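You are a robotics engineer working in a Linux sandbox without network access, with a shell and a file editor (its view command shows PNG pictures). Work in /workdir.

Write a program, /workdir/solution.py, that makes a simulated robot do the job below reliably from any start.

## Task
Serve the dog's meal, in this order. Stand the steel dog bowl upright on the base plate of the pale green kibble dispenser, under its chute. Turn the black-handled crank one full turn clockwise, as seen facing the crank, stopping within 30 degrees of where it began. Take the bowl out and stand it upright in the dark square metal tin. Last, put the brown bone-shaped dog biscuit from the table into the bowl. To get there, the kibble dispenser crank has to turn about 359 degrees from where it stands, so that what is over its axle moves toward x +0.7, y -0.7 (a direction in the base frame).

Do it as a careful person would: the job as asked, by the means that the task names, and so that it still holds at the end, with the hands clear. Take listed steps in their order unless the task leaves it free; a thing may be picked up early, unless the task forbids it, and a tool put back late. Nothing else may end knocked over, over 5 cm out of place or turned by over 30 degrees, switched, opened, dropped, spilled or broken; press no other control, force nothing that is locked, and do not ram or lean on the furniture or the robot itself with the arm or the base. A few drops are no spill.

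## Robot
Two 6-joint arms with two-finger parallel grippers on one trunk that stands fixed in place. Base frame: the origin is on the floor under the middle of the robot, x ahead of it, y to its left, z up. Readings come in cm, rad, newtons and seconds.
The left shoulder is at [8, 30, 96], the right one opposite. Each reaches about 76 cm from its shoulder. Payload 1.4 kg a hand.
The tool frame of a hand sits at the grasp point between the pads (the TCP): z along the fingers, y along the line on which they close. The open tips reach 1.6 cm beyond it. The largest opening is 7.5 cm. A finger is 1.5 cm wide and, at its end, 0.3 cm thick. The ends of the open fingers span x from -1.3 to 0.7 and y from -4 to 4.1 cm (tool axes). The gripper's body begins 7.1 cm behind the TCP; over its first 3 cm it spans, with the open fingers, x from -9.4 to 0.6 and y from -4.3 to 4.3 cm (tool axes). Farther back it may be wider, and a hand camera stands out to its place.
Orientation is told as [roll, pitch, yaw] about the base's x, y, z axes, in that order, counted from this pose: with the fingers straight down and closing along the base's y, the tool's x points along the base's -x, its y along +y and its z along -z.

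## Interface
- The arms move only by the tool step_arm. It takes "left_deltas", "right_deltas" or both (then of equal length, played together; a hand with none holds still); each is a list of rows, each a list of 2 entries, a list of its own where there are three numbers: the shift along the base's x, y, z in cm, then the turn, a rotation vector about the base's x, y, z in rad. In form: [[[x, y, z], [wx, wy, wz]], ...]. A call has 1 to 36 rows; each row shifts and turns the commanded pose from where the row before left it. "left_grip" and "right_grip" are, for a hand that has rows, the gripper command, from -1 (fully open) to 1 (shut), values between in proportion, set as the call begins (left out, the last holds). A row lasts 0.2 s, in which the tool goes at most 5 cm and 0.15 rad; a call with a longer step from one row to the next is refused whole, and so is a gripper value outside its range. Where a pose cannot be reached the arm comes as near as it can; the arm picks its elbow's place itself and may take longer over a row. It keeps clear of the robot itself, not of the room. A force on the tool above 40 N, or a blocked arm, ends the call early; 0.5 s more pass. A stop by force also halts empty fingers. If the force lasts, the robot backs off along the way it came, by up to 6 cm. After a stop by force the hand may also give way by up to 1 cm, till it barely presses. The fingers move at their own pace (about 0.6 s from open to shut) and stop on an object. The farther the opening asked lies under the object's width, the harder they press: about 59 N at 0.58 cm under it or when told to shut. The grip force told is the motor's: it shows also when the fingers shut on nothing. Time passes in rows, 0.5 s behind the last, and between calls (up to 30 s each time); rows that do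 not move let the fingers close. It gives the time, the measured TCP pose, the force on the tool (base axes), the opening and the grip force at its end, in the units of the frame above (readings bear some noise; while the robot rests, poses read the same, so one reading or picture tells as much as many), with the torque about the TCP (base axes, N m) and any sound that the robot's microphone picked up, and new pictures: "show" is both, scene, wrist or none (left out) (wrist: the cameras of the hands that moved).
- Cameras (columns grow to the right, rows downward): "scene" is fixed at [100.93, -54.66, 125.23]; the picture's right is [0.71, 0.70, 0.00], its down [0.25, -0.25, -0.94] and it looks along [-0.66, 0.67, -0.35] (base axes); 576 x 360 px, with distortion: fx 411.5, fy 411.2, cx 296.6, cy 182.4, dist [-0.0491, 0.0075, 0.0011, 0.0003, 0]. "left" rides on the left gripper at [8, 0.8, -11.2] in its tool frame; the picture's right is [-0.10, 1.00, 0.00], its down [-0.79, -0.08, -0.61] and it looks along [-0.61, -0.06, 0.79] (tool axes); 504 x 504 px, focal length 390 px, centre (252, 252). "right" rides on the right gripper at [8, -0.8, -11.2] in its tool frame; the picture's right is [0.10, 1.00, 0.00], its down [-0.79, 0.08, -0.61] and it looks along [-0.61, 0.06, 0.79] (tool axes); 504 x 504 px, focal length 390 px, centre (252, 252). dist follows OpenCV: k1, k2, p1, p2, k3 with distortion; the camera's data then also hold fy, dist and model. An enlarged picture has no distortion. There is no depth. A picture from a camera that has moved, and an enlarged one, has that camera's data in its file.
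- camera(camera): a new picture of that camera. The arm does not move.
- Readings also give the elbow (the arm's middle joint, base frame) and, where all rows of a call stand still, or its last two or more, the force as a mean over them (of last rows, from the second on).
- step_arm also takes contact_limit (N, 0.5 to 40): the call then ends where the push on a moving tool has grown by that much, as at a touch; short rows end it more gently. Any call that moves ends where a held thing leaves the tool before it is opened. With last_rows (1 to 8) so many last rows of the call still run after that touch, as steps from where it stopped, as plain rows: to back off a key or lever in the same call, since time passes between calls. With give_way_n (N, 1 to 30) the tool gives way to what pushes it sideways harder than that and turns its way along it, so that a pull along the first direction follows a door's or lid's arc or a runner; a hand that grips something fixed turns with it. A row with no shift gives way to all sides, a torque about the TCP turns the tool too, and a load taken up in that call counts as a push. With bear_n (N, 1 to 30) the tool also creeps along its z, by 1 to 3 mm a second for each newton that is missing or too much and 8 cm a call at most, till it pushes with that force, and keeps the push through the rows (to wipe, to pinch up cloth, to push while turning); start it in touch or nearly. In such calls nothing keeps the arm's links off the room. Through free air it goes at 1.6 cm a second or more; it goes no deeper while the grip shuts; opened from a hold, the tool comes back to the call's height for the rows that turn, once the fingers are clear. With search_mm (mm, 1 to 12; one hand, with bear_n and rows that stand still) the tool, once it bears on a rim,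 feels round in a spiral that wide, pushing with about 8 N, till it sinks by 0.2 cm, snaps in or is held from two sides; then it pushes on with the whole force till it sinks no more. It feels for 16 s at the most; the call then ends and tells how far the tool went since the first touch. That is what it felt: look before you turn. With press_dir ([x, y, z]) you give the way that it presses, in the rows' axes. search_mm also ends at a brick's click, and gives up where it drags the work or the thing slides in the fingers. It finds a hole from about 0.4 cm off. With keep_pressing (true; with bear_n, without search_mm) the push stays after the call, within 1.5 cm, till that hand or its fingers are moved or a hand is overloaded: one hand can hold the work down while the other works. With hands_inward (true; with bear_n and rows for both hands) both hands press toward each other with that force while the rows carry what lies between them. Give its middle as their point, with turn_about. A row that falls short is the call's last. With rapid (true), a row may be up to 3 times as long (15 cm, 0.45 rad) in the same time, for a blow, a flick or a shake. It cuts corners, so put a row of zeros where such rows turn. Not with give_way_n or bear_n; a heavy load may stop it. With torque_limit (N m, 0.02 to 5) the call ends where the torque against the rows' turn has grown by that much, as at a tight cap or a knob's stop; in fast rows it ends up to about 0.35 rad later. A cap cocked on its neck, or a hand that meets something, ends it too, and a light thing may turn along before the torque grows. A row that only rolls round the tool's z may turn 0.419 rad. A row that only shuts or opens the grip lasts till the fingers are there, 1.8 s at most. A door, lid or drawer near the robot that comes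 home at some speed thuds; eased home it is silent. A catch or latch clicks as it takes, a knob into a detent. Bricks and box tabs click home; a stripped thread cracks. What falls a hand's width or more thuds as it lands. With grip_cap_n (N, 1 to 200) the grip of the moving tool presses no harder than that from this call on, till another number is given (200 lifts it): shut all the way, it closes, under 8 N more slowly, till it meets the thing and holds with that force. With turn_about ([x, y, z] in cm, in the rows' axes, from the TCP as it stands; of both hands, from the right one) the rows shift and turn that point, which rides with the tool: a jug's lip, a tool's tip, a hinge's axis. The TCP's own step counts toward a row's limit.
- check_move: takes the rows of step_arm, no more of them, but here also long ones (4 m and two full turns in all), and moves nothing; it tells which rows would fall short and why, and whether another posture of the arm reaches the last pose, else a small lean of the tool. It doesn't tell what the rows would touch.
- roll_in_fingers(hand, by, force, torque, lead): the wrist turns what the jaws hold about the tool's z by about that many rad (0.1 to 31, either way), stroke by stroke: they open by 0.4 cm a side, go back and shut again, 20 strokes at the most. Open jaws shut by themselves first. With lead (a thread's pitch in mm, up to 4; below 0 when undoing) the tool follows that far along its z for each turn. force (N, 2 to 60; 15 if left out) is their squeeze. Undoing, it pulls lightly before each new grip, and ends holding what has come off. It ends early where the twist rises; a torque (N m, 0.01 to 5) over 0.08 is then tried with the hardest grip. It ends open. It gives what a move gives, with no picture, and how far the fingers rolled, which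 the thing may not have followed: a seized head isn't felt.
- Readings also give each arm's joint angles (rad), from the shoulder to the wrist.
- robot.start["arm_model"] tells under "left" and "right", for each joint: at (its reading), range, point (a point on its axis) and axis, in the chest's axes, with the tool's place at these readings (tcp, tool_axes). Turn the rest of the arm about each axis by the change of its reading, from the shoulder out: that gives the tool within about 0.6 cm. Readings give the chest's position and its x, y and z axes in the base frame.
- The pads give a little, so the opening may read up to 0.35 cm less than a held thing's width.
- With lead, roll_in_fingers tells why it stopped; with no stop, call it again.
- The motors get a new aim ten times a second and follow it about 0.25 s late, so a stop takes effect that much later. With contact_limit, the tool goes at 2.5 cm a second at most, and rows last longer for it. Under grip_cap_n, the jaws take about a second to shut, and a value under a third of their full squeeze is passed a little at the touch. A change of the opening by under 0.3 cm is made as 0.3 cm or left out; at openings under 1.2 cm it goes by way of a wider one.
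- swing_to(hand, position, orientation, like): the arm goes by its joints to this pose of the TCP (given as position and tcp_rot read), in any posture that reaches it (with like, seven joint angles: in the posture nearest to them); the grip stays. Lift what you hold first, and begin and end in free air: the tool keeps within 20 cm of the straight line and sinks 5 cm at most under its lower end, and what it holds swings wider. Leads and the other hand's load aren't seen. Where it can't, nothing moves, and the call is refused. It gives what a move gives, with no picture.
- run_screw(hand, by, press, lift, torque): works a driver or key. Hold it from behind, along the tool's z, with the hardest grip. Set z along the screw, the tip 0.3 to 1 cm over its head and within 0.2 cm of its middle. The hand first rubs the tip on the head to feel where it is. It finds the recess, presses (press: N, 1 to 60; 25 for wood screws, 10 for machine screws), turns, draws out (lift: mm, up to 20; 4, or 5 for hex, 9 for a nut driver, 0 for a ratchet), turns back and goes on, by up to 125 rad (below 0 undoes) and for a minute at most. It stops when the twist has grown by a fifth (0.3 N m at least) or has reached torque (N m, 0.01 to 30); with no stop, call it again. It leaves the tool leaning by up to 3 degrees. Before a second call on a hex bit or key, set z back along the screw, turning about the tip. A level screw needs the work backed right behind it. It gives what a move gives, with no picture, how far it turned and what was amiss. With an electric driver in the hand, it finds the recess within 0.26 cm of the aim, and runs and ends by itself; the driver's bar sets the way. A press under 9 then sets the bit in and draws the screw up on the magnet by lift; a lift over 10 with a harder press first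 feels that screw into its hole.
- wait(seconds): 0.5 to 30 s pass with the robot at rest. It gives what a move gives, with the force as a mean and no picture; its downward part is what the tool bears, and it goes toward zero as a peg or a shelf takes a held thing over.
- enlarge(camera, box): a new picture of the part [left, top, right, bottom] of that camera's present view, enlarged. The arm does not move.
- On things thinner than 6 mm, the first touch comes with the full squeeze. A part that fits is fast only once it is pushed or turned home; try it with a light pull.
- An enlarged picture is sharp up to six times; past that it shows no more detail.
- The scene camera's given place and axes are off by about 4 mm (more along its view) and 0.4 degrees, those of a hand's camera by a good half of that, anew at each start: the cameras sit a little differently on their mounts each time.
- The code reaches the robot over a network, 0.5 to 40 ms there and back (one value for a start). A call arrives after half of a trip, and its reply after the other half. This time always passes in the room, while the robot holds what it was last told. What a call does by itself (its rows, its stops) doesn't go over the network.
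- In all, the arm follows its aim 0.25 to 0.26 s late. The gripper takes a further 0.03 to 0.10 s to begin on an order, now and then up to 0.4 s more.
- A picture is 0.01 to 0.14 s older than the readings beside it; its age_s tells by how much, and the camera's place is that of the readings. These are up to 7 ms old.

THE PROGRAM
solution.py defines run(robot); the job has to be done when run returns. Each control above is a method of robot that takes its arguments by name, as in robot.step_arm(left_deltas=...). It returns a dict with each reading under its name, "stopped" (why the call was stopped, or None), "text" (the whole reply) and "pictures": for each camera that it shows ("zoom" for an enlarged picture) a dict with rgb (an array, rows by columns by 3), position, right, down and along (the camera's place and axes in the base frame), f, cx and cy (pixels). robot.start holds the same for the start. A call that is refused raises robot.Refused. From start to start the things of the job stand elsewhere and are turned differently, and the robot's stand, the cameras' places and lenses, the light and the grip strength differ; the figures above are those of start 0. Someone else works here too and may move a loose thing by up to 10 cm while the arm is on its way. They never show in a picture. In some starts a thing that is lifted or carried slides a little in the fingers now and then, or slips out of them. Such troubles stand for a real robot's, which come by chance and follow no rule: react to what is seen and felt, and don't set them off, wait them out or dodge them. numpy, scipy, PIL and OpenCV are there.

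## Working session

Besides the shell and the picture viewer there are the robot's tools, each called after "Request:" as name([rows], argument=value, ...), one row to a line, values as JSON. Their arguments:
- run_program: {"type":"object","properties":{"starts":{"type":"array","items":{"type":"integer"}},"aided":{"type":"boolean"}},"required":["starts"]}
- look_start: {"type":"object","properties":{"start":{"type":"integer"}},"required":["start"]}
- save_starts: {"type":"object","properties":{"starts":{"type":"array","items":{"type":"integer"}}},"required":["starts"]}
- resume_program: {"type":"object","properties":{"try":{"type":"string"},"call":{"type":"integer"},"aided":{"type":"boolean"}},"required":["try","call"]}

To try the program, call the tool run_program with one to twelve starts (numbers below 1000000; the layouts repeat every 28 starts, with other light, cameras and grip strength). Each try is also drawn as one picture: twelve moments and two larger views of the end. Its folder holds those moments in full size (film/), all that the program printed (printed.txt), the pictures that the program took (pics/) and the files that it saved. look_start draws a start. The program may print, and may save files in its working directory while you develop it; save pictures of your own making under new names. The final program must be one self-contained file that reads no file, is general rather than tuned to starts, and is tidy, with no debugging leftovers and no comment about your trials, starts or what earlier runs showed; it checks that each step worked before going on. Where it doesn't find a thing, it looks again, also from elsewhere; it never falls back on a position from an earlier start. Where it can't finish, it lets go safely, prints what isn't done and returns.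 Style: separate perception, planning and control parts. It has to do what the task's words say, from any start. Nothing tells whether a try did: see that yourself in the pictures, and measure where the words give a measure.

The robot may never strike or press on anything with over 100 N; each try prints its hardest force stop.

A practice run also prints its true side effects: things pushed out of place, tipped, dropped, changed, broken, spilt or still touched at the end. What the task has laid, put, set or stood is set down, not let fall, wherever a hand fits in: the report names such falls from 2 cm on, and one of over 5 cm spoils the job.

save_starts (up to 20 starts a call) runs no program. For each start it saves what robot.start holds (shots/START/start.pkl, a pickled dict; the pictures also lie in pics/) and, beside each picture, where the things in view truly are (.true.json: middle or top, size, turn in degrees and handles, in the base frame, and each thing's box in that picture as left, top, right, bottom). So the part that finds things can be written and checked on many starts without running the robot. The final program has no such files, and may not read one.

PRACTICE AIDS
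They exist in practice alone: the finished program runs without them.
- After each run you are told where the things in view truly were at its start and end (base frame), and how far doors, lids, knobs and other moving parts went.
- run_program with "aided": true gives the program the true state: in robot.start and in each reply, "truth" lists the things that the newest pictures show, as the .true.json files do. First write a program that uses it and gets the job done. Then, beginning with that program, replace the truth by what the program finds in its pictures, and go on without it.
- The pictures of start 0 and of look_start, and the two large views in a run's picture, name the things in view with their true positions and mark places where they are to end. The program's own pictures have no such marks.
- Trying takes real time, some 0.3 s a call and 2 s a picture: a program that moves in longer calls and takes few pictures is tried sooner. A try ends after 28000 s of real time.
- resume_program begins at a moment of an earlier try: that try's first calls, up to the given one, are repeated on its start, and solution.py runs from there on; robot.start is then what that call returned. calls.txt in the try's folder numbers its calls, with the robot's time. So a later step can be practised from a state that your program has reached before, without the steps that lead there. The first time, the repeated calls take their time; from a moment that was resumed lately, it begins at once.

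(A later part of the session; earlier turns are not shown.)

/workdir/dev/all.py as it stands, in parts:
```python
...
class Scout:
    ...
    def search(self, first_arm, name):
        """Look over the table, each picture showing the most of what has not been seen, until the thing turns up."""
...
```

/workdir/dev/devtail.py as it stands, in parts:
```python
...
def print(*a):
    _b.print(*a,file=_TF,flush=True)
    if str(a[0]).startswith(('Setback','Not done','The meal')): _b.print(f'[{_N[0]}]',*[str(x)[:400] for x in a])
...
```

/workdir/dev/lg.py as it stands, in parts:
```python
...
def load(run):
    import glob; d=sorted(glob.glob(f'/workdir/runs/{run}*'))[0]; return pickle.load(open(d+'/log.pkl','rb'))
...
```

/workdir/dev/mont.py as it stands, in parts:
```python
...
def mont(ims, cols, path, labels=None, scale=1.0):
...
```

Request:
run_program(starts=[100,105,11,59,32,42,70,49,45,48,72,64], aided=true)

```text
start 100: the program ran to its end; ended at 300 s after 215 calls; force stops 0; side effects: none; picture: runs/030_start100/film.png
truly, at the start (base frame, cm): dog food bowl middle [33.2, -3.2, 77.8], turned 130.0 degrees; kibble dispenser stand top [50.0, -27.0, 76.2], turned -90.0 degrees; kibble dispenser crank middle [47.2, -30.3, 98.1], turned to 1.2 degrees (shut 0.0, open 360.0); brownie tray top [65.5, -1.2, 75.4], turned -80.0 degrees; dog biscuit middle [35.7, 20.8, 75.5], turned -112.0 degrees; kibble dispenser middle [53.0, -27.0, 98.5], turned -90.0 degrees; brownie tray middle [65.5, -1.2, 77.0], turned -80.0 degrees
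truly, at the end (base frame, cm): dog food bowl middle [67.5, -0.9, 78.2], turned 166.0 degrees; kibble dispenser stand top [50.0, -27.0, 76.2], turned -90.0 degrees; kibble dispenser crank middle [47.1, -30.3, 98.1], turned to 362.0 degrees (shut 0.0, open 360.0); dog biscuit middle [68.4, -1.9, 77.1], turned -159.0 degrees; kibble dispenser middle [53.0, -27.0, 98.5], turned -90.0 degrees
truly, parts that move: kibble dispenser crank turns from 0 (shut) to 360 (open) degrees: 1.2 at the start, 1.2 to 362 on the way, 362 at the end
[215] The meal is served.

start 105: the program ran to its end; ended at 369 s after 252 calls; force stops 0; side effects: none; picture: runs/030_start105/film.png
truly, at the start (base frame, cm): dog food bowl middle [41.2, 12.0, 77.8], turned -122.0 degrees; kibble dispenser stand top [68.6, 2.1, 76.2], turned -45.0 degrees; kibble dispenser crank middle [68.9, -2.3, 98.1], turned to 1.2 degrees (shut 0.0, open 360.0); brownie tray top [60.5, 33.8, 75.4], turned -44.0 degrees; dog biscuit middle [23.7, 21.1, 75.5], turned -108.0 degrees; brownie tray middle [60.5, 33.8, 77.0], turned -44.0 degrees; kibble dispenser middle [70.7, 4.2, 98.5], turned -45.0 degrees
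truly, at the end (base frame, cm): dog food bowl middle [61.6, 33.4, 78.2], turned -148.0 degrees; kibble dispenser stand top [68.6, 2.1, 76.2], turned -45.0 degrees; kibble dispenser crank middle [68.9, -2.3, 98.1], turned to 361.4 degrees (shut 0.0, open 360.0); brownie tray top [60.5, 33.8, 75.4], turned -44.0 degrees; dog biscuit middle [62.0, 33.9, 77.0], turned 10.0 degrees; brownie tray middle [60.5, 33.8, 77.0], turned -44.0 degrees
truly, parts that move: kibble dispenser crank turns from 0 (shut) to 360 (open) degrees: 1.2 at the start, 1.2 to 361.4 on the way, 361.4 at the end
[21] Setback: the bowl is no longer where it was.
[252] The meal is served.

start 11: the program ran to its end; ended at 329 s after 230 calls; force stops 0; side effects: none; picture: runs/030_start11/film.png
truly, at the start (base frame, cm): dog food bowl middle [41.6, 2.0, 77.8], turned 144.0 degrees; kibble dispenser stand top [68.6, -4.9, 76.2], turned -45.0 degrees; kibble dispenser crank middle [68.9, -9.3, 98.1], turned to 1.2 degrees (shut 0.0, open 360.0); brownie tray top [57.0, 19.5, 75.4], turned 51.0 degrees; dog biscuit middle [22.1, 9.2, 75.5], turned -99.0 degrees; brownie tray middle [57.0, 19.5, 77.0], turned 51.0 degrees
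truly, at the end (base frame, cm): dog food bowl middle [58.0, 19.6, 78.2], turned 178.0 degrees; kibble dispenser stand top [68.6, -4.9, 76.2], turned -45.0 degrees; kibble dispenser crank middle [68.9, -9.3, 98.2], turned to 359.3 degrees (shut 0.0, open 360.0); brownie tray top [57.0, 19.5, 75.4], turned 51.0 degrees; dog biscuit middle [58.7, 20.4, 77.1], turned 158.0 degrees; brownie tray middle [57.0, 19.5, 77.0], turned 51.0 degrees
truly, parts that move: kibble dispenser crank turns from 0 (shut) to 360 (open) degrees: 1.2 at the start, 1.2 to 359.3 on the way, 359.3 at the end
[230] The meal is served.

start 59: the program ran to its end; ended at 319 s after 228 calls; force stops 0; side effects: none; picture: runs/030_start59/film.png
truly, at the start (base frame, cm): dog food bowl middle [43.1, -2.0, 77.8], turned -146.0 degrees; kibble dispenser stand top [72.1, -8.5, 76.2], turned -45.0 degrees; kibble dispenser crank middle [72.5, -12.9, 98.1], turned to 1.2 degrees (shut 0.0, open 360.0); brownie tray top [61.2, 16.8, 75.4], turned -39.0 degrees; dog biscuit middle [30.1, 5.4, 75.5], turned 74.0 degrees; brownie tray middle [61.2, 16.8, 77.0], turned -39.0 degrees
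truly, at the end (base frame, cm): dog food bowl middle [61.7, 17.0, 78.2], turned -126.0 degrees; kibble dispenser stand top [72.1, -8.5, 76.2], turned -45.0 degrees; kibble dispenser crank middle [72.5, -12.9, 98.1], turned to 362.0 degrees (shut 0.0, open 360.0); brownie tray top [61.2, 16.8, 75.4], turned -39.0 degrees; dog biscuit middle [63.9, 18.7, 77.1], turned -164.0 degrees
truly, parts that move: kibble dispenser crank turns from 0 (shut) to 360 (open) degrees: 1.2 at the start, 1.2 to 362 on the way, 362 at the end
[228] The meal is served.

start 32: the program ran to its end; ended at 303 s after 214 calls; force stops 0; side effects: none; picture: runs/030_start32/film.png
truly, at the start (base frame, cm): dog food bowl middle [30.9, 15.5, 77.8], turned -59.0 degrees; kibble dispenser crank middle [42.2, -15.3, 98.1], turned to 1.2 degrees (shut 0.0, open 360.0); brownie tray top [53.0, 14.0, 75.4], turned 90.0 degrees; dog biscuit middle [22.2, 32.1, 75.5], turned -39.0 degrees; kibble dispenser middle [48.0, -12.0, 98.5], turned -90.0 degrees; brownie tray middle [53.0, 14.0, 77.0], turned 90.0 degrees; apple middle [80.0, -28.7, 79.0], turned -179.0 degrees
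truly, at the end (base frame, cm): dog food bowl middle [53.8, 14.1, 78.2], turned -36.0 degrees; kibble dispenser stand top [45.0, -12.0, 76.2], turned -90.0 degrees; kibble dispenser crank middle [42.2, -15.3, 98.9], turned to 348.1 degrees (shut 0.0, open 360.0); brownie tray top [53.0, 14.0, 75.4], turned 90.0 degrees; dog biscuit middle [53.6, 12.6, 76.9], turned 103.0 degrees; kibble dispenser middle [48.0, -12.0, 98.5], turned -90.0 degrees; brownie tray middle [53.0, 14.0, 77.0], turned 90.0 degrees
truly, parts that move: kibble dispenser crank turns from 0 (shut) to 360 (open) degrees: 1.2 at the start, 1.2 to 348.1 on the way, 348.1 at the end
[214] The meal is served.

start 42: the program ran to its end; ended at 328 s after 221 calls; force stops 0; side effects: none; picture: runs/030_start42/film.png
truly, at the start (base frame, cm): dog food bowl middle [28.6, 12.3, 77.8], turned 8.0 degrees; kibble dispenser stand top [45.0, -12.0, 76.2], turned -90.0 degrees; kibble dispenser crank middle [42.2, -15.3, 98.1], turned to 1.2 degrees (shut 0.0, open 360.0); brownie tray top [51.4, 13.6, 75.4], turned 77.0 degrees; dog biscuit middle [28.4, 34.9, 75.5], turned 172.0 degrees; kibble dispenser middle [48.0, -12.0, 98.5], turned -90.0 degrees; brownie tray middle [51.4, 13.6, 77.0], turned 77.0 degrees; apple middle [80.0, -28.7, 79.0], turned -179.0 degrees
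truly, at the end (base frame, cm): dog food bowl middle [52.3, 14.2, 78.2], turned 97.0 degrees; kibble dispenser stand top [45.0, -12.0, 76.2], turned -90.0 degrees; brownie tray top [51.4, 13.6, 75.4], turned 77.0 degrees; dog biscuit middle [52.6, 13.2, 76.9], turned -87.0 degrees; kibble dispenser middle [48.0, -12.0, 98.5], turned -90.0 degrees; brownie tray middle [51.4, 13.6, 77.0], turned 77.0 degrees
truly, parts that move: kibble dispenser crank turns from 0 (shut) to 360 (open) degrees: 1.2 at the start, 1.2 to 350 on the way, 350 at the end
[191] Setback: the biscuit is no longer where it was.
[221] The meal is served.

start 70: the program ran to its end; ended at 314 s after 225 calls; force stops 0; side effects: none; picture: runs/030_start70/film.png
truly, at the start (base frame, cm): dog food bowl middle [28.6, 12.3, 77.8], turned 8.0 degrees; kibble dispenser stand top [45.0, -12.0, 76.2], turned -90.0 degrees; kibble dispenser crank middle [42.2, -15.3, 98.1], turned to 1.2 degrees (shut 0.0, open 360.0); brownie tray top [51.4, 13.6, 75.4], turned 77.0 degrees; dog biscuit middle [28.4, 34.9, 75.5], turned 172.0 degrees; kibble dispenser middle [48.0, -12.0, 98.5], turned -90.0 degrees; brownie tray middle [51.4, 13.6, 77.0], turned 77.0 degrees; apple middle [80.0, -28.7, 79.0], turned -179.0 degrees
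truly, at the end (base frame, cm): dog food bowl middle [52.3, 13.9, 78.2], turned 93.0 degrees; kibble dispenser stand top [45.0, -12.0, 76.2], turned -90.0 degrees; kibble dispenser crank middle [42.2, -15.3, 98.5], turned to 355.0 degrees (shut 0.0, open 360.0); brownie tray top [51.4, 13.6, 75.4], turned 77.0 degrees; dog biscuit middle [51.9, 13.0, 77.1], turned -97.0 degrees; kibble dispenser middle [48.0, -12.0, 98.5], turned -90.0 degrees; brownie tray middle [51.4, 13.6, 77.0], turned 77.0 degrees
truly, parts that move: kibble dispenser crank turns from 0 (shut) to 360 (open) degrees: 1.2 at the start, 1.2 to 355 on the way, 355 at the end
[225] The meal is served.

start 49: the program ran to its end; ended at 456 s after 322 calls; force stops 0; side effects: none; picture: runs/030_start49/film.png
truly, at the start (base frame, cm): dog food bowl middle [41.2, 12.0, 77.8], turned -122.0 degrees; kibble dispenser stand top [68.6, 2.1, 76.2], turned -45.0 degrees; kibble dispenser crank middle [68.9, -2.3, 98.1], turned to 1.2 degrees (shut 0.0, open 360.0); brownie tray top [60.5, 33.8, 75.4], turned -44.0 degrees; dog biscuit middle [23.7, 21.1, 75.5], turned -108.0 degrees; brownie tray middle [60.5, 33.8, 77.0], turned -44.0 degrees; kibble dispenser middle [70.7, 4.2, 98.5], turned -45.0 degrees
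truly, at the end (base frame, cm): dog food bowl middle [62.2, 32.7, 78.2], turned -176.0 degrees; kibble dispenser stand top [69.6, 3.5, 76.2], turned -41.0 degrees; kibble dispenser crank middle [70.2, -0.8, 97.5], turned to 371.2 degrees (shut 0.0, open 360.0); brownie tray top [60.5, 33.8, 75.4], turned -44.0 degrees; dog biscuit middle [65.0, 33.9, 77.2], turned 19.0 degrees; brownie tray middle [60.5, 33.8, 77.0], turned -44.0 degrees
truly, parts that move: kibble dispenser crank turns from 0 (shut) to 360 (open) degrees: 1.2 at the start, 1.2 to 371.2 on the way, 371.2 at the end
[75] Setback: the left arm was stopped: stopped in row 5 (left hand): the held thing left the tool; the commanded pose is now the measured one.
[322] The meal is served.

start 45: the program ran to its end; ended at 330 s after 235 calls; force stops 0; side effects: none; picture: runs/030_start45/film.png
truly, at the start (base frame, cm): dog food bowl middle [44.7, 7.1, 77.8], turned -139.0 degrees; kibble dispenser stand top [72.1, -1.4, 76.2], turned -45.0 degrees; kibble dispenser crank middle [72.5, -5.8, 98.1], turned to 1.2 degrees (shut 0.0, open 360.0); brownie tray top [65.6, 28.4, 75.4], turned -37.0 degrees; dog biscuit middle [30.1, 17.0, 75.5], turned -152.0 degrees; brownie tray middle [65.6, 28.4, 77.0], turned -37.0 degrees
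truly, at the end (base frame, cm): dog food bowl middle [66.4, 28.3, 78.2], turned -142.0 degrees; kibble dispenser stand top [72.1, -1.4, 76.2], turned -45.0 degrees; kibble dispenser crank middle [72.4, -5.7, 97.4], turned to 372.8 degrees (shut 0.0, open 360.0); brownie tray top [65.6, 28.4, 75.4], turned -37.0 degrees; dog biscuit middle [65.1, 25.8, 77.0], turned -174.0 degrees
truly, parts that move: kibble dispenser crank turns from 0 (shut) to 360 (open) degrees: 1.2 at the start, 1.2 to 372.8 on the way, 372.8 at the end
[235] The meal is served.

start 48: the program ran to its end; ended at 314 s after 218 calls; force stops 0; side effects: none; picture: runs/030_start48/film.png
truly, at the start (base frame, cm): dog food bowl middle [34.3, 0.6, 77.8], turned 111.0 degrees; kibble dispenser stand top [50.0, -27.0, 76.2], turned -90.0 degrees; kibble dispenser crank middle [47.2, -30.3, 98.1], turned to 1.2 degrees (shut 0.0, open 360.0); brownie tray top [65.4, -0.3, 75.4], turned 173.0 degrees; dog biscuit middle [31.7, 14.0, 75.5], turned 27.0 degrees; kibble dispenser middle [53.0, -27.0, 98.5], turned -90.0 degrees; brownie tray middle [65.4, -0.3, 77.0], turned 173.0 degrees
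truly, at the end (base frame, cm): dog food bowl middle [68.0, 0.6, 78.2], turned 128.0 degrees; kibble dispenser stand top [50.0, -27.0, 76.2], turned -90.0 degrees; kibble dispenser crank middle [47.2, -30.3, 98.1], turned to 361.8 degrees (shut 0.0, open 360.0); brownie tray top [65.4, -0.3, 75.4], turned 173.0 degrees; kibble dispenser middle [53.0, -27.0, 98.5], turned -90.0 degrees
truly, parts that move: kibble dispenser crank turns from 0 (shut) to 360 (open) degrees: 1.2 at the start, 0.6 to 361.8 on the way, 361.8 at the end
[218] The meal is served.

start 72: the program ran to its end; ended at 290 s after 215 calls; force stops 0; side effects: none; picture: runs/030_start72/film.png
truly, at the start (base frame, cm): dog food bowl middle [33.2, -3.2, 77.8], turned 130.0 degrees; kibble dispenser stand top [50.0, -27.0, 76.2], turned -90.0 degrees; kibble dispenser crank middle [47.2, -30.3, 98.1], turned to 1.2 degrees (shut 0.0, open 360.0); brownie tray top [65.5, -1.2, 75.4], turned -80.0 degrees; dog biscuit middle [35.7, 20.8, 75.5], turned -112.0 degrees; kibble dispenser middle [53.0, -27.0, 98.5], turned -90.0 degrees; brownie tray middle [65.5, -1.2, 77.0], turned -80.0 degrees
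truly, at the end (base frame, cm): dog food bowl middle [66.6, -1.3, 78.2], turned 167.0 degrees; kibble dispenser stand top [50.0, -27.0, 76.2], turned -90.0 degrees; kibble dispenser crank middle [47.2, -30.3, 98.4], turned to 356.4 degrees (shut 0.0, open 360.0); brownie tray top [65.5, -1.2, 75.4], turned -80.0 degrees; dog biscuit middle [64.8, -1.6, 77.1], turned -159.0 degrees; kibble dispenser middle [53.0, -27.0, 98.5], turned -90.0 degrees
truly, parts that move: kibble dispenser crank turns from 0 (shut) to 360 (open) degrees: 1.2 at the start, 1.2 to 356.4 on the way, 356.4 at the end
[215] The meal is served.

start 64: the program ran to its end; ended at 260 s after 127 calls; force stops 0; side effects: feeder was pushed out of place; picture: runs/030_start64/film.png
truly, at the start (base frame, cm): dog food bowl middle [39.9, 5.8, 77.8], turned 43.0 degrees; kibble dispenser stand top [68.6, 2.1, 76.2], turned -45.0 degrees; kibble dispenser crank middle [68.9, -2.3, 98.1], turned to 1.2 degrees (shut 0.0, open 360.0); brownie tray top [55.9, 29.8, 75.4], turned -135.0 degrees; dog biscuit middle [27.3, 23.1, 75.5], turned 104.0 degrees; brownie tray middle [55.9, 29.8, 77.0], turned -135.0 degrees; kibble dispenser middle [70.7, 4.2, 98.5], turned -45.0 degrees
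truly, at the end (base frame, cm): dog food bowl middle [69.6, 0.5, 79.0], turned 25.0 degrees; kibble dispenser stand top [75.0, 1.6, 76.2], turned -33.0 degrees; kibble dispenser crank middle [76.3, -2.6, 98.1], turned to 1.4 degrees (shut 0.0, open 360.0); brownie tray top [55.9, 29.8, 75.4], turned -135.0 degrees; dog biscuit middle [27.3, 23.1, 75.5], turned 104.0 degrees; brownie tray middle [55.9, 29.8, 77.0], turned -135.0 degrees
truly, parts that move: kibble dispenser crank turns from 0 (shut) to 360 (open) degrees: 1.2 at the start, 1.2 to 1.4 on the way, 1.4 at the end
[110] Setback: neither arm can take the bowl to the dispenser.
[114] Setback: neither arm can take the bowl to the dispenser.
[118] Setback: neither arm can take the bowl to the dispenser.
[122] Setback: neither arm can take the bowl to the dispenser.
[126] Setback: neither arm can take the bowl to the dispenser.
[127] Not done: stand the bowl under the chute; turn the crank one full turn; stand the bowl in the tin; put the biscuit into the bowl.
```

```bash
cd /workdir; cut -c1-190 runs/030_start64/trace.txt | head -75
```

```text
  [1] scene find_dispenser [71.5  3.9 75. ] -45 err [ 0.8 -0.3  0. ] 0
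  [1] scene find_bowl [40.6  5.2 75. ] 0 err [ 0.7 -0.6 -0. ] -0
  [1] scene find_tin [56.6 29.2 75. ] 45 err [ 0.7 -0.6 -0. ] -0
[1] plan_bowl left risk 0.5 lean 47 brg 204 sw 0
  [4] left find_dispenser [71.   3.9 75. ] -45 err [ 0.3 -0.3  0. ] -0
  [6] left find_dispenser [71.1  4.1 75. ] -45 err [ 0.3 -0.1  0. ] 0
  [8] left find_dispenser [71.1  4.2 75. ] -45 err [ 0.4 -0.   0. ] 0
  [10] left find_bowl [40.2  5.7 75. ] 0 err [ 0.3 -0.1 -0. ] -0
[10] plan_bowl left risk 0.5 lean 47 brg 224 sw 0
  [16] left confirm_bowl [40.2  5.7 75. ] 0 err [ 0.3 -0.1 -0. ] 0
[18] lower left short -0.16 off [-0.03  0.19 -0.16] F [-0.8, -0.8, 2.3]
[21] shut -> 0.68
     [22] lag [-1.08  1.03 -1.88] w 0.68
  [23] held  w 0.68 slide -0.3 rot [ 0. -0. -0.] tilt 3 true 4 [38.9, 6.4, 79.9] err [0.2 0.1 0.1]
  [26] held  w 0.2 slide 1.0 rot [-2. -1. -1.] tilt 1 true 17 [45.5, 4.9, 79.6] err [-0.2  0.5  2.1]
  [29] held  w 0.21 slide 0.6 rot [-0.  1. -1.] tilt 1 true 18 [48.2, 4.2, 79.5] err [-0.1  0.6  2.5]
  [33] held  w 0.2 slide 2.2 rot [-8. -5. -2.] tilt 8 true 18 [54.6, 2.0, 79.5] err [0.2 1.2 1. ]
  [37] held NOT SEEN w 0.2 slide 2.2 rot [-8. -5. -2.] tilt 1 true 10 [59.4, 2.3, 81.7] err [-0.1  1.1  0.9]
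  [40] held NOT SEEN w 0.2 slide 2.2 rot [-8. -5. -2.] tilt 0 true 11 [64.1, 1.5, 80.8] err [-0.1  1.2  1. ]
  [42] held NOT SEEN w 0.2 slide 2.2 rot [-8. -5. -2.] tilt 0 true 11 [68.8, 0.9, 80.6] err [0.1 1.2 1. ]
[47] lower left short 1.06 off [ 0.78 -0.41  1.06] F [-3.2, 1.6, 2.4]
     [50] lag [-0.49  0.7  -2.8 ] w 2.41
  [57] left find_dispenser -
  [59] left find_dispenser -
  [60] scene find_dispenser -
  [63] left find_dispenser -
  [63] left find_biscuit [27.3 22.3 75. ] 102 err [ 0.  -0.8  0. ] -2
  [65] left find_dispenser -
  [67] left find_dispenser -
  [69] left find_dispenser -
  [71] left find_dispenser -
  [73] left find_dispenser [65.4 33.2 75. ] -45 err [-11.2  29.1   0. ] -13
  [75] left find_dispenser -
  [77] left find_dispenser -
  [78] scene find_dispenser -
  [80] left find_dispenser -
  [82] left find_dispenser -
  [85] left find_dispenser -
  [87] left find_dispenser -
  [90] left find_dispenser [65.1 27.1 75. ] -135 err [-11.5  23.    0. ] -102
  [92] left find_dispenser -
  [94] left find_dispenser -
  [95] scene find_dispenser -
  [97] left find_dispenser -
  [100] left find_dispenser -
  [102] left find_dispenser -
  [104] left find_dispenser [77.2  4.1 75. ] -32 err [ 0.6 -0.   0. ] 1
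  [106] left find_dispenser [77.5  4.6 75. ] -31 err [0.9 0.5 0. ] 1
  [106] left find_bowl [70.7  1.  76.2] 0 err [ 1.1  0.5 -0. ] -0
  [108] left find_bowl [70.   0.5 76.2] -1 err [ 0.4  0.  -0. ] 0
  [110] left find_dispenser [77.6  4.8 75. ] -31 err [0.9 0.7 0. ] 1
Setback: neither arm can take the bowl to the dispenser.
  [112] left find_bowl [70.   0.5 76.2] 0 err [ 0.4  0.  -0. ] -0
  [114] left find_dispenser [77.6  4.9 75. ] -31 err [1.  0.7 0. ] 1
Setback: neither arm can take the bowl to the dispenser.
  [116] left find_bowl [70.   0.6 76.2] -0 err [ 0.4  0.1 -0. ] 0
  [118] left find_dispenser [77.6  4.9 75. ] -31 err [1.  0.8 0. ] 1
Setback: neither arm can take the bowl to the dispenser.
  [120] left find_bowl [70.   0.6 76.2] 0 err [ 0.4  0.1 -0. ] 0
  [122] left find_dispenser [77.6  4.9 75. ] -31 err [1.  0.8 0. ] 1
Setback: neither arm can take the bowl to the dispenser.
  [124] left find_bowl [70.   0.6 76.2] -0 err [ 0.4  0.1 -0. ] -0
  [126] left find_dispenser [77.6  5.  75. ] -31 err [1.  0.9 0. ] 1
Setback: neither arm can take the bowl to the dispenser.
Not done: stand the bowl under the chute; turn the crank one full turn; stand the bowl in the tin; put the biscuit into the bowl.
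cpu 101
```

```bash
cd /workdir; cut -c1-190 runs/030_start49/trace.txt | head -62; for s in 48 100; do echo == $s; grep -E "held|lower|plan_bowl|find_tin|find_bowl|lag" runs/030_start$s/trace.txt | tail -22 | cut -c1-170 | head -18; done
```

```text
  [1] scene find_dispenser [76.3 24.4 75. ] 137 err [ 5.6 20.2  0. ] -178
  [1] scene find_biscuit [30.8 30.  75. ] 42 err [7.1 8.9 0. ] -30
  [4] left find_dispenser -
  [4] left find_tin [60.9 34.  75. ] 47 err [ 0.4  0.2 -0. ] 1
  [6] left find_dispenser -
  [7] scene find_dispenser -
  [9] left find_dispenser [71.2  3.8 75. ] 44 err [ 0.4 -0.4  0. ] 89
  [9] left find_bowl [41.5 11.7 75. ] -1 err [ 0.3 -0.3  0. ] 0
  [11] left find_dispenser [71.1  5.  75. ] 46 err [0.4 0.7 0. ] 91
  [13] left find_dispenser -
  [15] left find_dispenser -
  [16] scene find_dispenser -
  [18] left find_dispenser [71.3  5.2 75. ] 46 err [0.5 0.9 0. ] 91
  [20] left find_dispenser [71.   4.6 75. ] 46 err [0.3 0.4 0. ] 91
[20] plan_bowl left risk 2.8 lean 61 brg 233 sw 0
  [22] left find_dispenser [71.   4.5 75. ] 46 err [0.3 0.3 0. ] 91
  [24] left find_bowl [41.4 11.9 75. ] -0 err [ 0.2 -0.1  0. ] -0
[24] plan_bowl left risk 2.8 lean 61 brg 233 sw 0
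  [30] left confirm_bowl [41.4 11.9 75. ] -0 err [ 0.2 -0.1  0. ] -0
[33] lower left short -0.19 off [-0.28  0.13 -0.19] F [-0.8, -1.3, 4.2]
[36] shut -> 0.78
  [38] held  w 0.78 slide 0.1 rot [ 3. -3. -1.] tilt 5 true 3 [40.3, 11.9, 79.9] err [ 0.1  0.3 -0.1]
  [42] held  w 0.78 slide 0.3 rot [ 1. -4. -1.] tilt 1 true 3 [44.8, 8.2, 82.4] err [ 0.3  0.2 -0.2]
  [45] held  w 0.78 slide 0.1 rot [ 3. -3. -1.] tilt 2 true 3 [48.7, 4.8, 81.9] err [ 0.1  0.1 -0.2]
  [48] held  w 0.74 slide 0.2 rot [ 2. -3. -1.] tilt 0 true 2 [52.5, 1.1, 81.9] err [ 0.2  0.1 -0.3]
  [50] held  w 0.74 slide 0.2 rot [ 3. -3. -1.] tilt 0 true 2 [56.3, -2.6, 81.7] err [ 0.1  0.1 -0.2]
  [52] held  w 0.74 slide 0.3 rot [ 1. -3. -1.] tilt 2 true 3 [60.3, -6.2, 81.6] err [ 0.2  0.1 -0.2]
  [56] held  w 0.74 slide 0.3 rot [ 1. -3. -1.] tilt 2 true 4 [64.0, -9.9, 83.5] err [ 0.2  0.2 -0.2]
  [59] held  w 0.74 slide 0.2 rot [ 2. -3. -1.] tilt 2 true 1 [66.4, -6.6, 81.3] err [ 0.3  0.4 -0.1]
  [62] held  w 0.74 slide 0.2 rot [ 2. -3. -1.] tilt 1 true 1 [69.5, -1.9, 81.3] err [ 0.4  0.5 -0.1]
     [63] lag [-0.93 -1.92  0.96] w 0.74
  [64] held  w 0.74 slide 0.3 rot [ 2. -3. -1.] tilt 1 true 2 [72.1, -0.5, 82.8] err [ 0.5  0.7 -0.2]
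[71] lower left short -0.10 off [ 0.17  0.1  -0.1 ] F [-4.4, -5.8, 3.6]
     [74] lag [-0.51  1.9  -4.07] w 2.48
  [75] STOP stopped in row 5 (left hand): the held thing left the tool; the commanded pose is now the measured one
Setback: the left arm was stopped: stopped in row 5 (left hand): the held thing left the tool; the commanded pose is now the measured one.
  [80] left find_dispenser -
  [82] left find_dispenser -
  [83] scene find_dispenser -
  [85] left find_dispenser -
  [87] left find_dispenser -
  [89] left find_dispenser -
  [91] left find_dispenser [72.   5.9 75. ] -41 err [0.4 0.1 0. ] 1
  [93] left find_dispenser [71.8  5.8 75. ] -41 err [0.2 0.  0. ] 1
  [93] left find_bowl [71.6  1.7 76.2] 0 err [-0.1  0.  -0. ] -0
[93] plan_bowl left risk 1.0 lean 56 brg 216 sw 5
  [95] left find_dispenser [71.8  5.8 75. ] -41 err [0.2 0.  0. ] 1
  [97] left find_bowl [71.9  1.4 76.2] 0 err [ 0.2 -0.3 -0. ] 0
[97] plan_bowl left risk 1.3 lean 56 brg 211 sw 10
  [104] left confirm_bowl [71.9  1.5 76.2] 0 err [ 0.2 -0.2  0. ] 0
[110] lower left short -0.38 off [-0.23 -0.02 -0.38] F [-8.4, 3.3, 2.1]
[114] shut -> 0.93
     [115] lag [-0.61  0.57 -2.44] w 0.78
  [116] held  w 0.78 slide -0.1 rot [-0. -2. -1.] tilt 4 true 2 [70.9, 1.4, 79.2] err [-0.1  1.   0. ]
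  [120] held  w 0.78 slide 0.1 rot [ 1. -2.  0.] tilt 1 true 3 [69.9, 0.5, 82.3] err [ 0.4  0.  -0.1]
  [124] held  w 0.78 slide 0.0 rot [ 1. -2.  0.] tilt 0 true 2 [69.1, 3.0, 82.0] err [ 0.4  0.4 -0.1]
[128] lower left short -0.00 off [ 0.28 -0.12 -0.  ] F [-5.9, 3.1, 1.8]
  [136] left find_dispenser [71.7  5.6 75. ] -41 err [ 0.1 -0.2  0. ] 0
  [136] left find_bowl [69.7  2.8 76.2] 1 err [ 0.1 -0.  -0. ] 0
  [139] right find_dispenser [71.7  5.8 75. ] -41 err [0.1 0.  0. ] 0
  [141] right find_dispenser [71.7  5.8 75. ] -41 err [0.2 0.  0. ] 0
  [143] right find_dispenser [71.7  5.8 75. ] -41 err [0.1 0.  0. ] 0
== 48
  [136] right find_bowl [ 50.4 -27.   76.2] -0 err [ 0.4 -0.3 -0. ] -0
[136] plan_bowl right risk 0.6 lean 51 brg 120 sw 0
[147] lower right short -0.03 off [-0.07 -0.02 -0.03] F [0.2, 1.0, 1.8]
     [150] lag [-1.44 -0.23 -2.04] w 0.7
  [151] held  w 0.7 slide 0.1 rot [-0. -2.  0.] tilt 6 true 5 [48.8, -26.4, 79.5] err [ 0.3 -0.5 -0.1]
  [155] held NOT SEEN w 0.7 slide 0.1 rot [-0. -2.  0.] tilt 1 true 3 [49.1, -22.3, 83.3] err [ 0.4 -0.3 -0. ]
  [158] held NOT SEEN w 0.7 slide 0.1 rot [-0. -2.  0.] tilt 0 true 1 [47.2, -17.7, 83.9] err [ 0.3 -0.3 -0. ]
  [160] held  w 0.7 slide 0.1 rot [-1. -2.  0.] tilt 1 true 2 [46.2, -12.9, 85.4] err [ 0.4 -0.2  0.1]
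  [162] held  w 0.7 slide 0.1 rot [-1. -2.  0.] tilt 1 true 2 [50.3, -10.2, 85.8] err [ 0.4 -0.2  0. ]
  [165] held  w 0.7 slide 0.2 rot [ 1. -3.  0.] tilt 3 true 1 [54.0, -8.2, 84.6] err [ 0.2 -0.3  0.1]
  [168] held NOT SEEN w 0.67 slide 0.2 rot [ 1. -3.  0.] tilt 0 true 6 [58.4, -5.2, 84.6] err [-0.1 -0.4  0.2]
  [170] held  w 0.67 slide -0.1 rot [-1. -0.  0.] tilt 4 true 6 [62.6, -2.8, 84.5] err [-0.3 -0.4  0.5]
  [173] held  w 0.67 slide -0.3 rot [ 0. -1.  1.] tilt 2 true 2 [67.0, 0.1, 83.9] err [-1.  -0.9  0.9]
[179] lower right short 1.07 off [0.73 0.26 1.07] F [0.1, 0.6, 3.3]
     [182] lag [-0.36 -0.65 -3.4 ] w 2.36
  [187] right find_tin [65.8 -0.6 75. ] 83 err [ 0.4 -0.3 -0. ] 0
  [187] right find_bowl [68.2  0.3 75.4] -0 err [ 0.1 -0.3  0. ] 0
[198] lower right short 0.05 off [-0.02  0.15  0.05] F [1.2, 2.2, 4.5]
== 100
[133] plan_bowl right risk 0.6 lean 51 brg 120 sw 15
[142] lower right short -0.03 off [-0.1   0.05 -0.03] F [0.2, 0.9, 3.3]
     [145] lag [-1.49 -0.   -2.12] w 0.67
  [146] held  w 0.67 slide -0.1 rot [-0. -2.  0.] tilt 5 true 4 [48.8, -26.3, 79.4] err [-0.1 -0.7  0. ]
  [150] held NOT SEEN w 0.67 slide -0.1 rot [-0. -2.  0.] tilt 1 true 3 [49.2, -22.4, 83.1] err [-0.1 -0.5  0.1]
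  [152] held  w 0.67 slide -0.2 rot [-3.  2. -0.] tilt 4 true 2 [47.5, -17.6, 83.8] err [ 0.2 -0.2  0. ]
  [155] held  w 0.67 slide 0.0 rot [-2.  0. -1.] tilt 2 true 3 [46.3, -13.5, 85.1] err [ 0.4 -0.2 -0.1]
  [158] held  w 0.67 slide -0.0 rot [-3.  0. -1.] tilt 1 true 1 [50.0, -10.8, 85.7] err [ 0.4  0.1 -0. ]
  [161] held  w 0.67 slide 0.1 rot [-2. -0. -1.] tilt 1 true 1 [54.1, -8.4, 85.0] err [ 0.5 -0.1 -0.1]
  [163] held  w 0.59 slide 0.0 rot [-1.  0. -0.] tilt 1 true 3 [58.4, -6.1, 84.6] err [ 0.  -0.9  0.4]
  [166] held  w 0.59 slide -0.2 rot [-3.  1. -0.] tilt 1 true 3 [62.9, -3.0, 84.1] err [-0.  -0.7  0.6]
  [169] held  w 0.59 slide -0.1 rot [-2.  1. -0.] tilt 0 true 1 [67.0, -0.9, 83.6] err [ 0.1 -0.5  0.8]
[173] lower right short 0.79 off [0.68 0.26 0.79] F [-7.7, -3.6, 4.3]
     [176] lag [-0.22 -0.48 -3.08] w 2.41
  [181] right find_tin [66. -1. 75.] 10 err [ 0.5  0.2 -0. ] -0
  [181] right find_bowl [67.6 -0.8 75.4] 0 err [ 0.  -0.1  0. ] 0
[191] lower right short 0.29 off [0.17 0.32 0.29] F [-0.4, -0.3, 1.4]
     [194] lag [-0.44 -0.63 -2.25] w 2.55
```

```bash
cd /workdir/dev; cat t15.py; cat > hv.py <<'E'
# raw views of a logged run
import sys; from lg import *
ims=[];names=[]
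for spec in sys.argv[1].split('+'):
    run,ns=spec.split(':'); L,st=load(run)
    for l in L:
        if str(l['n']) in ns.split(','):
            ims.append(l['picture']['rgb'][:400]); names.append(f"{run[4:]} {l['n']} w{l['readings'].get(l['source']+'_width','')}")
mont(ims,int(sys.argv[3]) if len(sys.argv)>3 else 4,'/workdir/dev/a.png',names,float(sys.argv[2]) if len(sys.argv)>2 else 0.75)
E
python3 hv.py 030_start64:23,26,29,33,37,40+030_start48:151,162,165,168,170,173
```

```text
from lg import *
import glob,re,time
def cases(pat):
    for d in sorted(glob.glob(f'/workdir/runs/{pat}*')):
        L,st=pickle.load(open(d+'/log.pkl','rb')); prev=None
        for l in L:
            if l['source']=='scene': continue
            wd=l['readings'][l['source']+'_width']
            if 2.8<wd<3.2: prev=l
            if wd<1.5 and prev is not None: yield d.split('/')[-1],st,prev,l
def nominal(st,prev):
    w,v=restore(st,prev); tool=w.calibration.true_tool(v.source,read_tool(prev['readings'],v.source)); g=inverse(shift(*place(w.bowl)))@tool
    lean,flip,b=combinations(deg(np.arange(-60,1,5)),[-1,1],deg(np.arange(0,360,1))); A=rim_grip(b,lean,flip,RIM_DEPTH-RIM_APPROACH)
    i=np.argmin(np.abs(A[:,:3,:3]-g[:3,:3]).sum((1,2))); return rim_grip(b[i],lean[i],flip[i]),np.degrees(lean[i])
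if __name__=='__main__':
  ims=[];names=[]; last=None; pp=None
  for name,st,prev,l in cases(sys.argv[1]):
    g,lean=nominal(st,prev); w,v=restore(st,l); t=time.time()
    if prev is not pp: last=g
    pp=prev; r=w.find_held_bowl(v,g,last); f=w._best; last=last if r is None else r
    tool=w.calibration.true_tool(v.source,read_tool(l['readings'],v.source)); p=tool@f.pose; b=l['truth']['dog food bowl']
    print(name,l['n'],f'lean {lean:.0f}','OK ' if r is not None else 'NO ',f.matched,f.seen,f'{f.surprise:.0f}',f.x[:3].round(1),np.degrees(f.x[3:]).round(),'err',(apply(p,[(0,0,2.8)])[0]-b['centre']).round(1),f"tilt {np.degrees(tilt(p)):.0f} true {b.get('tilt')} {time.time()-t:.1f}s")
    im=v.rgb.copy()
    for q in v.project(f.camera,apply(f.pose,held_bowl_contour(place(inverse(f.pose)@f.camera))[:,0])): cv2.circle(im,(int(q[0]),int(q[1])),2,(255,0,0),-1)
    ims.append(im[:380]); names.append(f"{name[9:]} {l['n']}")
  pass
```

View /workdir/dev/a.png

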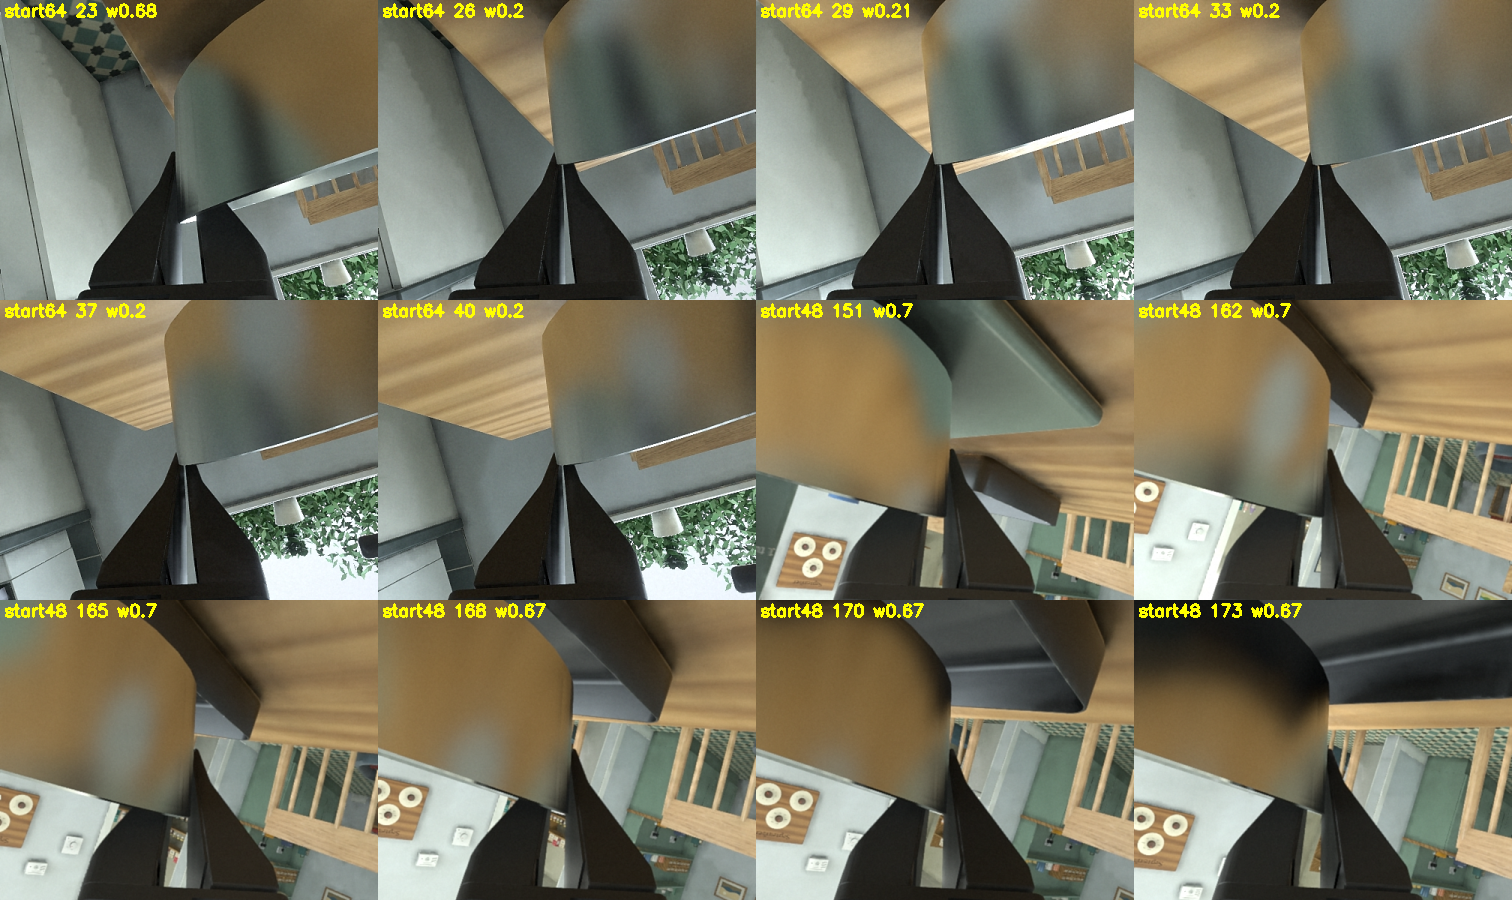

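```bash
cd /workdir; python3 - <<'E'
import glob,re
for f in sorted(glob.glob('runs/0[123]*_start*/trace.txt')):
    seqs=[];cur=None;lean=None
    for l in open(f):
        m=re.search(r'plan_bowl.*lean (\d+)',l)
        if m: lean=m[1]
        m=re.search(r'shut -> ([\d.]+)',l)
        if m: cur=dict(w0=float(m[1]),lean=lean,rows=[]); seqs.append(cur)
        m=re.search(r'held.* w ([\d.]+) slide ([-\d.]+).*true (\d+).*err \[\s*([-\d.]+)\s+([-\d.]+)\s+([-\d.]+)',l)
        if m and cur: cur['rows'].append((float(m[1]),float(m[2]),int(m[3]),float(m[6]),'NOT' in l))
    for s in seqs:
        r=s['rows']
        if r and (s['w0']-min(x[0] for x in r)>0.06 or max(x[1]+x[3] for x in r)>0.8):
            print(f[5:-10],'lean',s['lean'],'w0',s['w0'],' '.join(f"{x[0]}/{x[1]:.1f}{'?' if x[4] else ''}/{x[1]+x[3]:.1f}" for x in r))
E
grep -c "shut -> 0\.[1-9]" runs/0[123]*_start*/trace.txt | awk -F: '{s+=$2} END{print s}'
```

```text
017_start0 lean 42 w0 0.34 0.26/1.9/1.9
018_start0 lean 37 w0 0.26 0.26/0.0/0.2 0.25/1.8/2.1 0.25/1.8/2.1 0.25/1.9/2.1 0.25/1.9/2.0 0.25/1.9/1.9 0.25/1.9/2.0 0.25/1.9/1.9 0.25/1.8/1.7 0.25/1.9/1.7 0.25/1.9/1.7 0.25/1.9/1.8
019_start1 lean 56 w0 0.7 0.7/-0.0/-0.1 0.7/0.0/-0.1 0.7/0.1/-0.1 0.7/-0.0/-0.3 0.7/-0.0/-0.4 0.7/-0.0/-0.4 0.7/-0.0/-0.4 0.7/0.0/-0.4 0.63/0.1/-0.3 0.63/0.2/-0.3 0.63/0.1/-0.2
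020_start25 lean 51 w0 0.6 0.6/0.0/-0.2 0.59/-0.2/0.2 0.59/-0.2/-0.3 0.59/-0.1/-0.1 0.59/-0.1/-0.1 0.59/-0.1/-0.1 0.5/-0.0/0.0 0.5/-0.0/0.1 0.5/-0.0/0.1 0.5/-0.0/0.1
021_start36 lean 51 w0 0.68 0.68/-0.0/-0.0 0.68/-0.2/0.2 0.68/-0.3/0.0 0.56/-0.6/0.2 0.56/-0.0/0.1 0.56/0.1/0.2 0.56/0.1/0.2 0.56/0.1/0.1 0.56/0.1/0.2 0.56/0.1/0.1
021_start43 lean 42 w0 0.4 0.4/-1.0/-0.7 0.39/-1.0/-0.7 0.39/-0.9/-0.8 0.39/-1.0/-0.9 0.29/-0.8/-0.8 0.29/-0.8/-0.8 0.29/-1.0/-1.0 0.29/-0.9/-0.9 0.29/-0.9/-0.8 0.29/-0.8/-0.8 0.29/-0.8/-0.8
025_start34 lean 42 w0 0.38 0.26/-0.1/0.3 0.26/0.1/0.1 0.26/0.1/0.2 0.26/0.1/0.3 0.26/0.1/0.4 0.26/0.1/0.4
025_start39 lean 42 w0 0.61 0.22/2.5/2.6 0.22/2.6/2.6 0.22/2.5/2.5 0.22/2.5/2.4 0.22/2.5/2.5 0.22/2.5/2.5 0.22/2.5/2.5 0.22/2.5/2.6
030_start100 lean 51 w0 0.67 0.67/-0.1/-0.1 0.67/-0.1?/0.0 0.67/-0.2/-0.2 0.67/0.0/-0.1 0.67/-0.0/-0.0 0.67/0.1/0.0 0.59/0.0/0.4 0.59/-0.2/0.4 0.59/-0.1/0.7
030_start42 lean 51 w0 0.38 0.38/0.0?/0.0 0.21/2.9/3.2 0.21/2.9/2.8 0.21/2.8/3.3 0.21/2.8/2.9 0.21/2.9/2.9 0.21/2.9/3.0 0.21/2.9/3.4
030_start49 lean 56 w0 0.93 0.78/-0.1/-0.1 0.78/0.1/0.0 0.78/0.0/-0.1
030_start64 lean 47 w0 0.68 0.68/-0.3/-0.2 0.2/1.0/3.1 0.21/0.6/3.1 0.2/2.2/3.2 0.2/2.2?/3.1 0.2/2.2?/3.2 0.2/2.2?/3.2
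94
```

```bash
cd /workdir/dev; python3 hv.py 030_start49:1,7,9,11,18,22+030_start64:57,60,73,90,97,104 0.66 4
```

```text
(no output)
```

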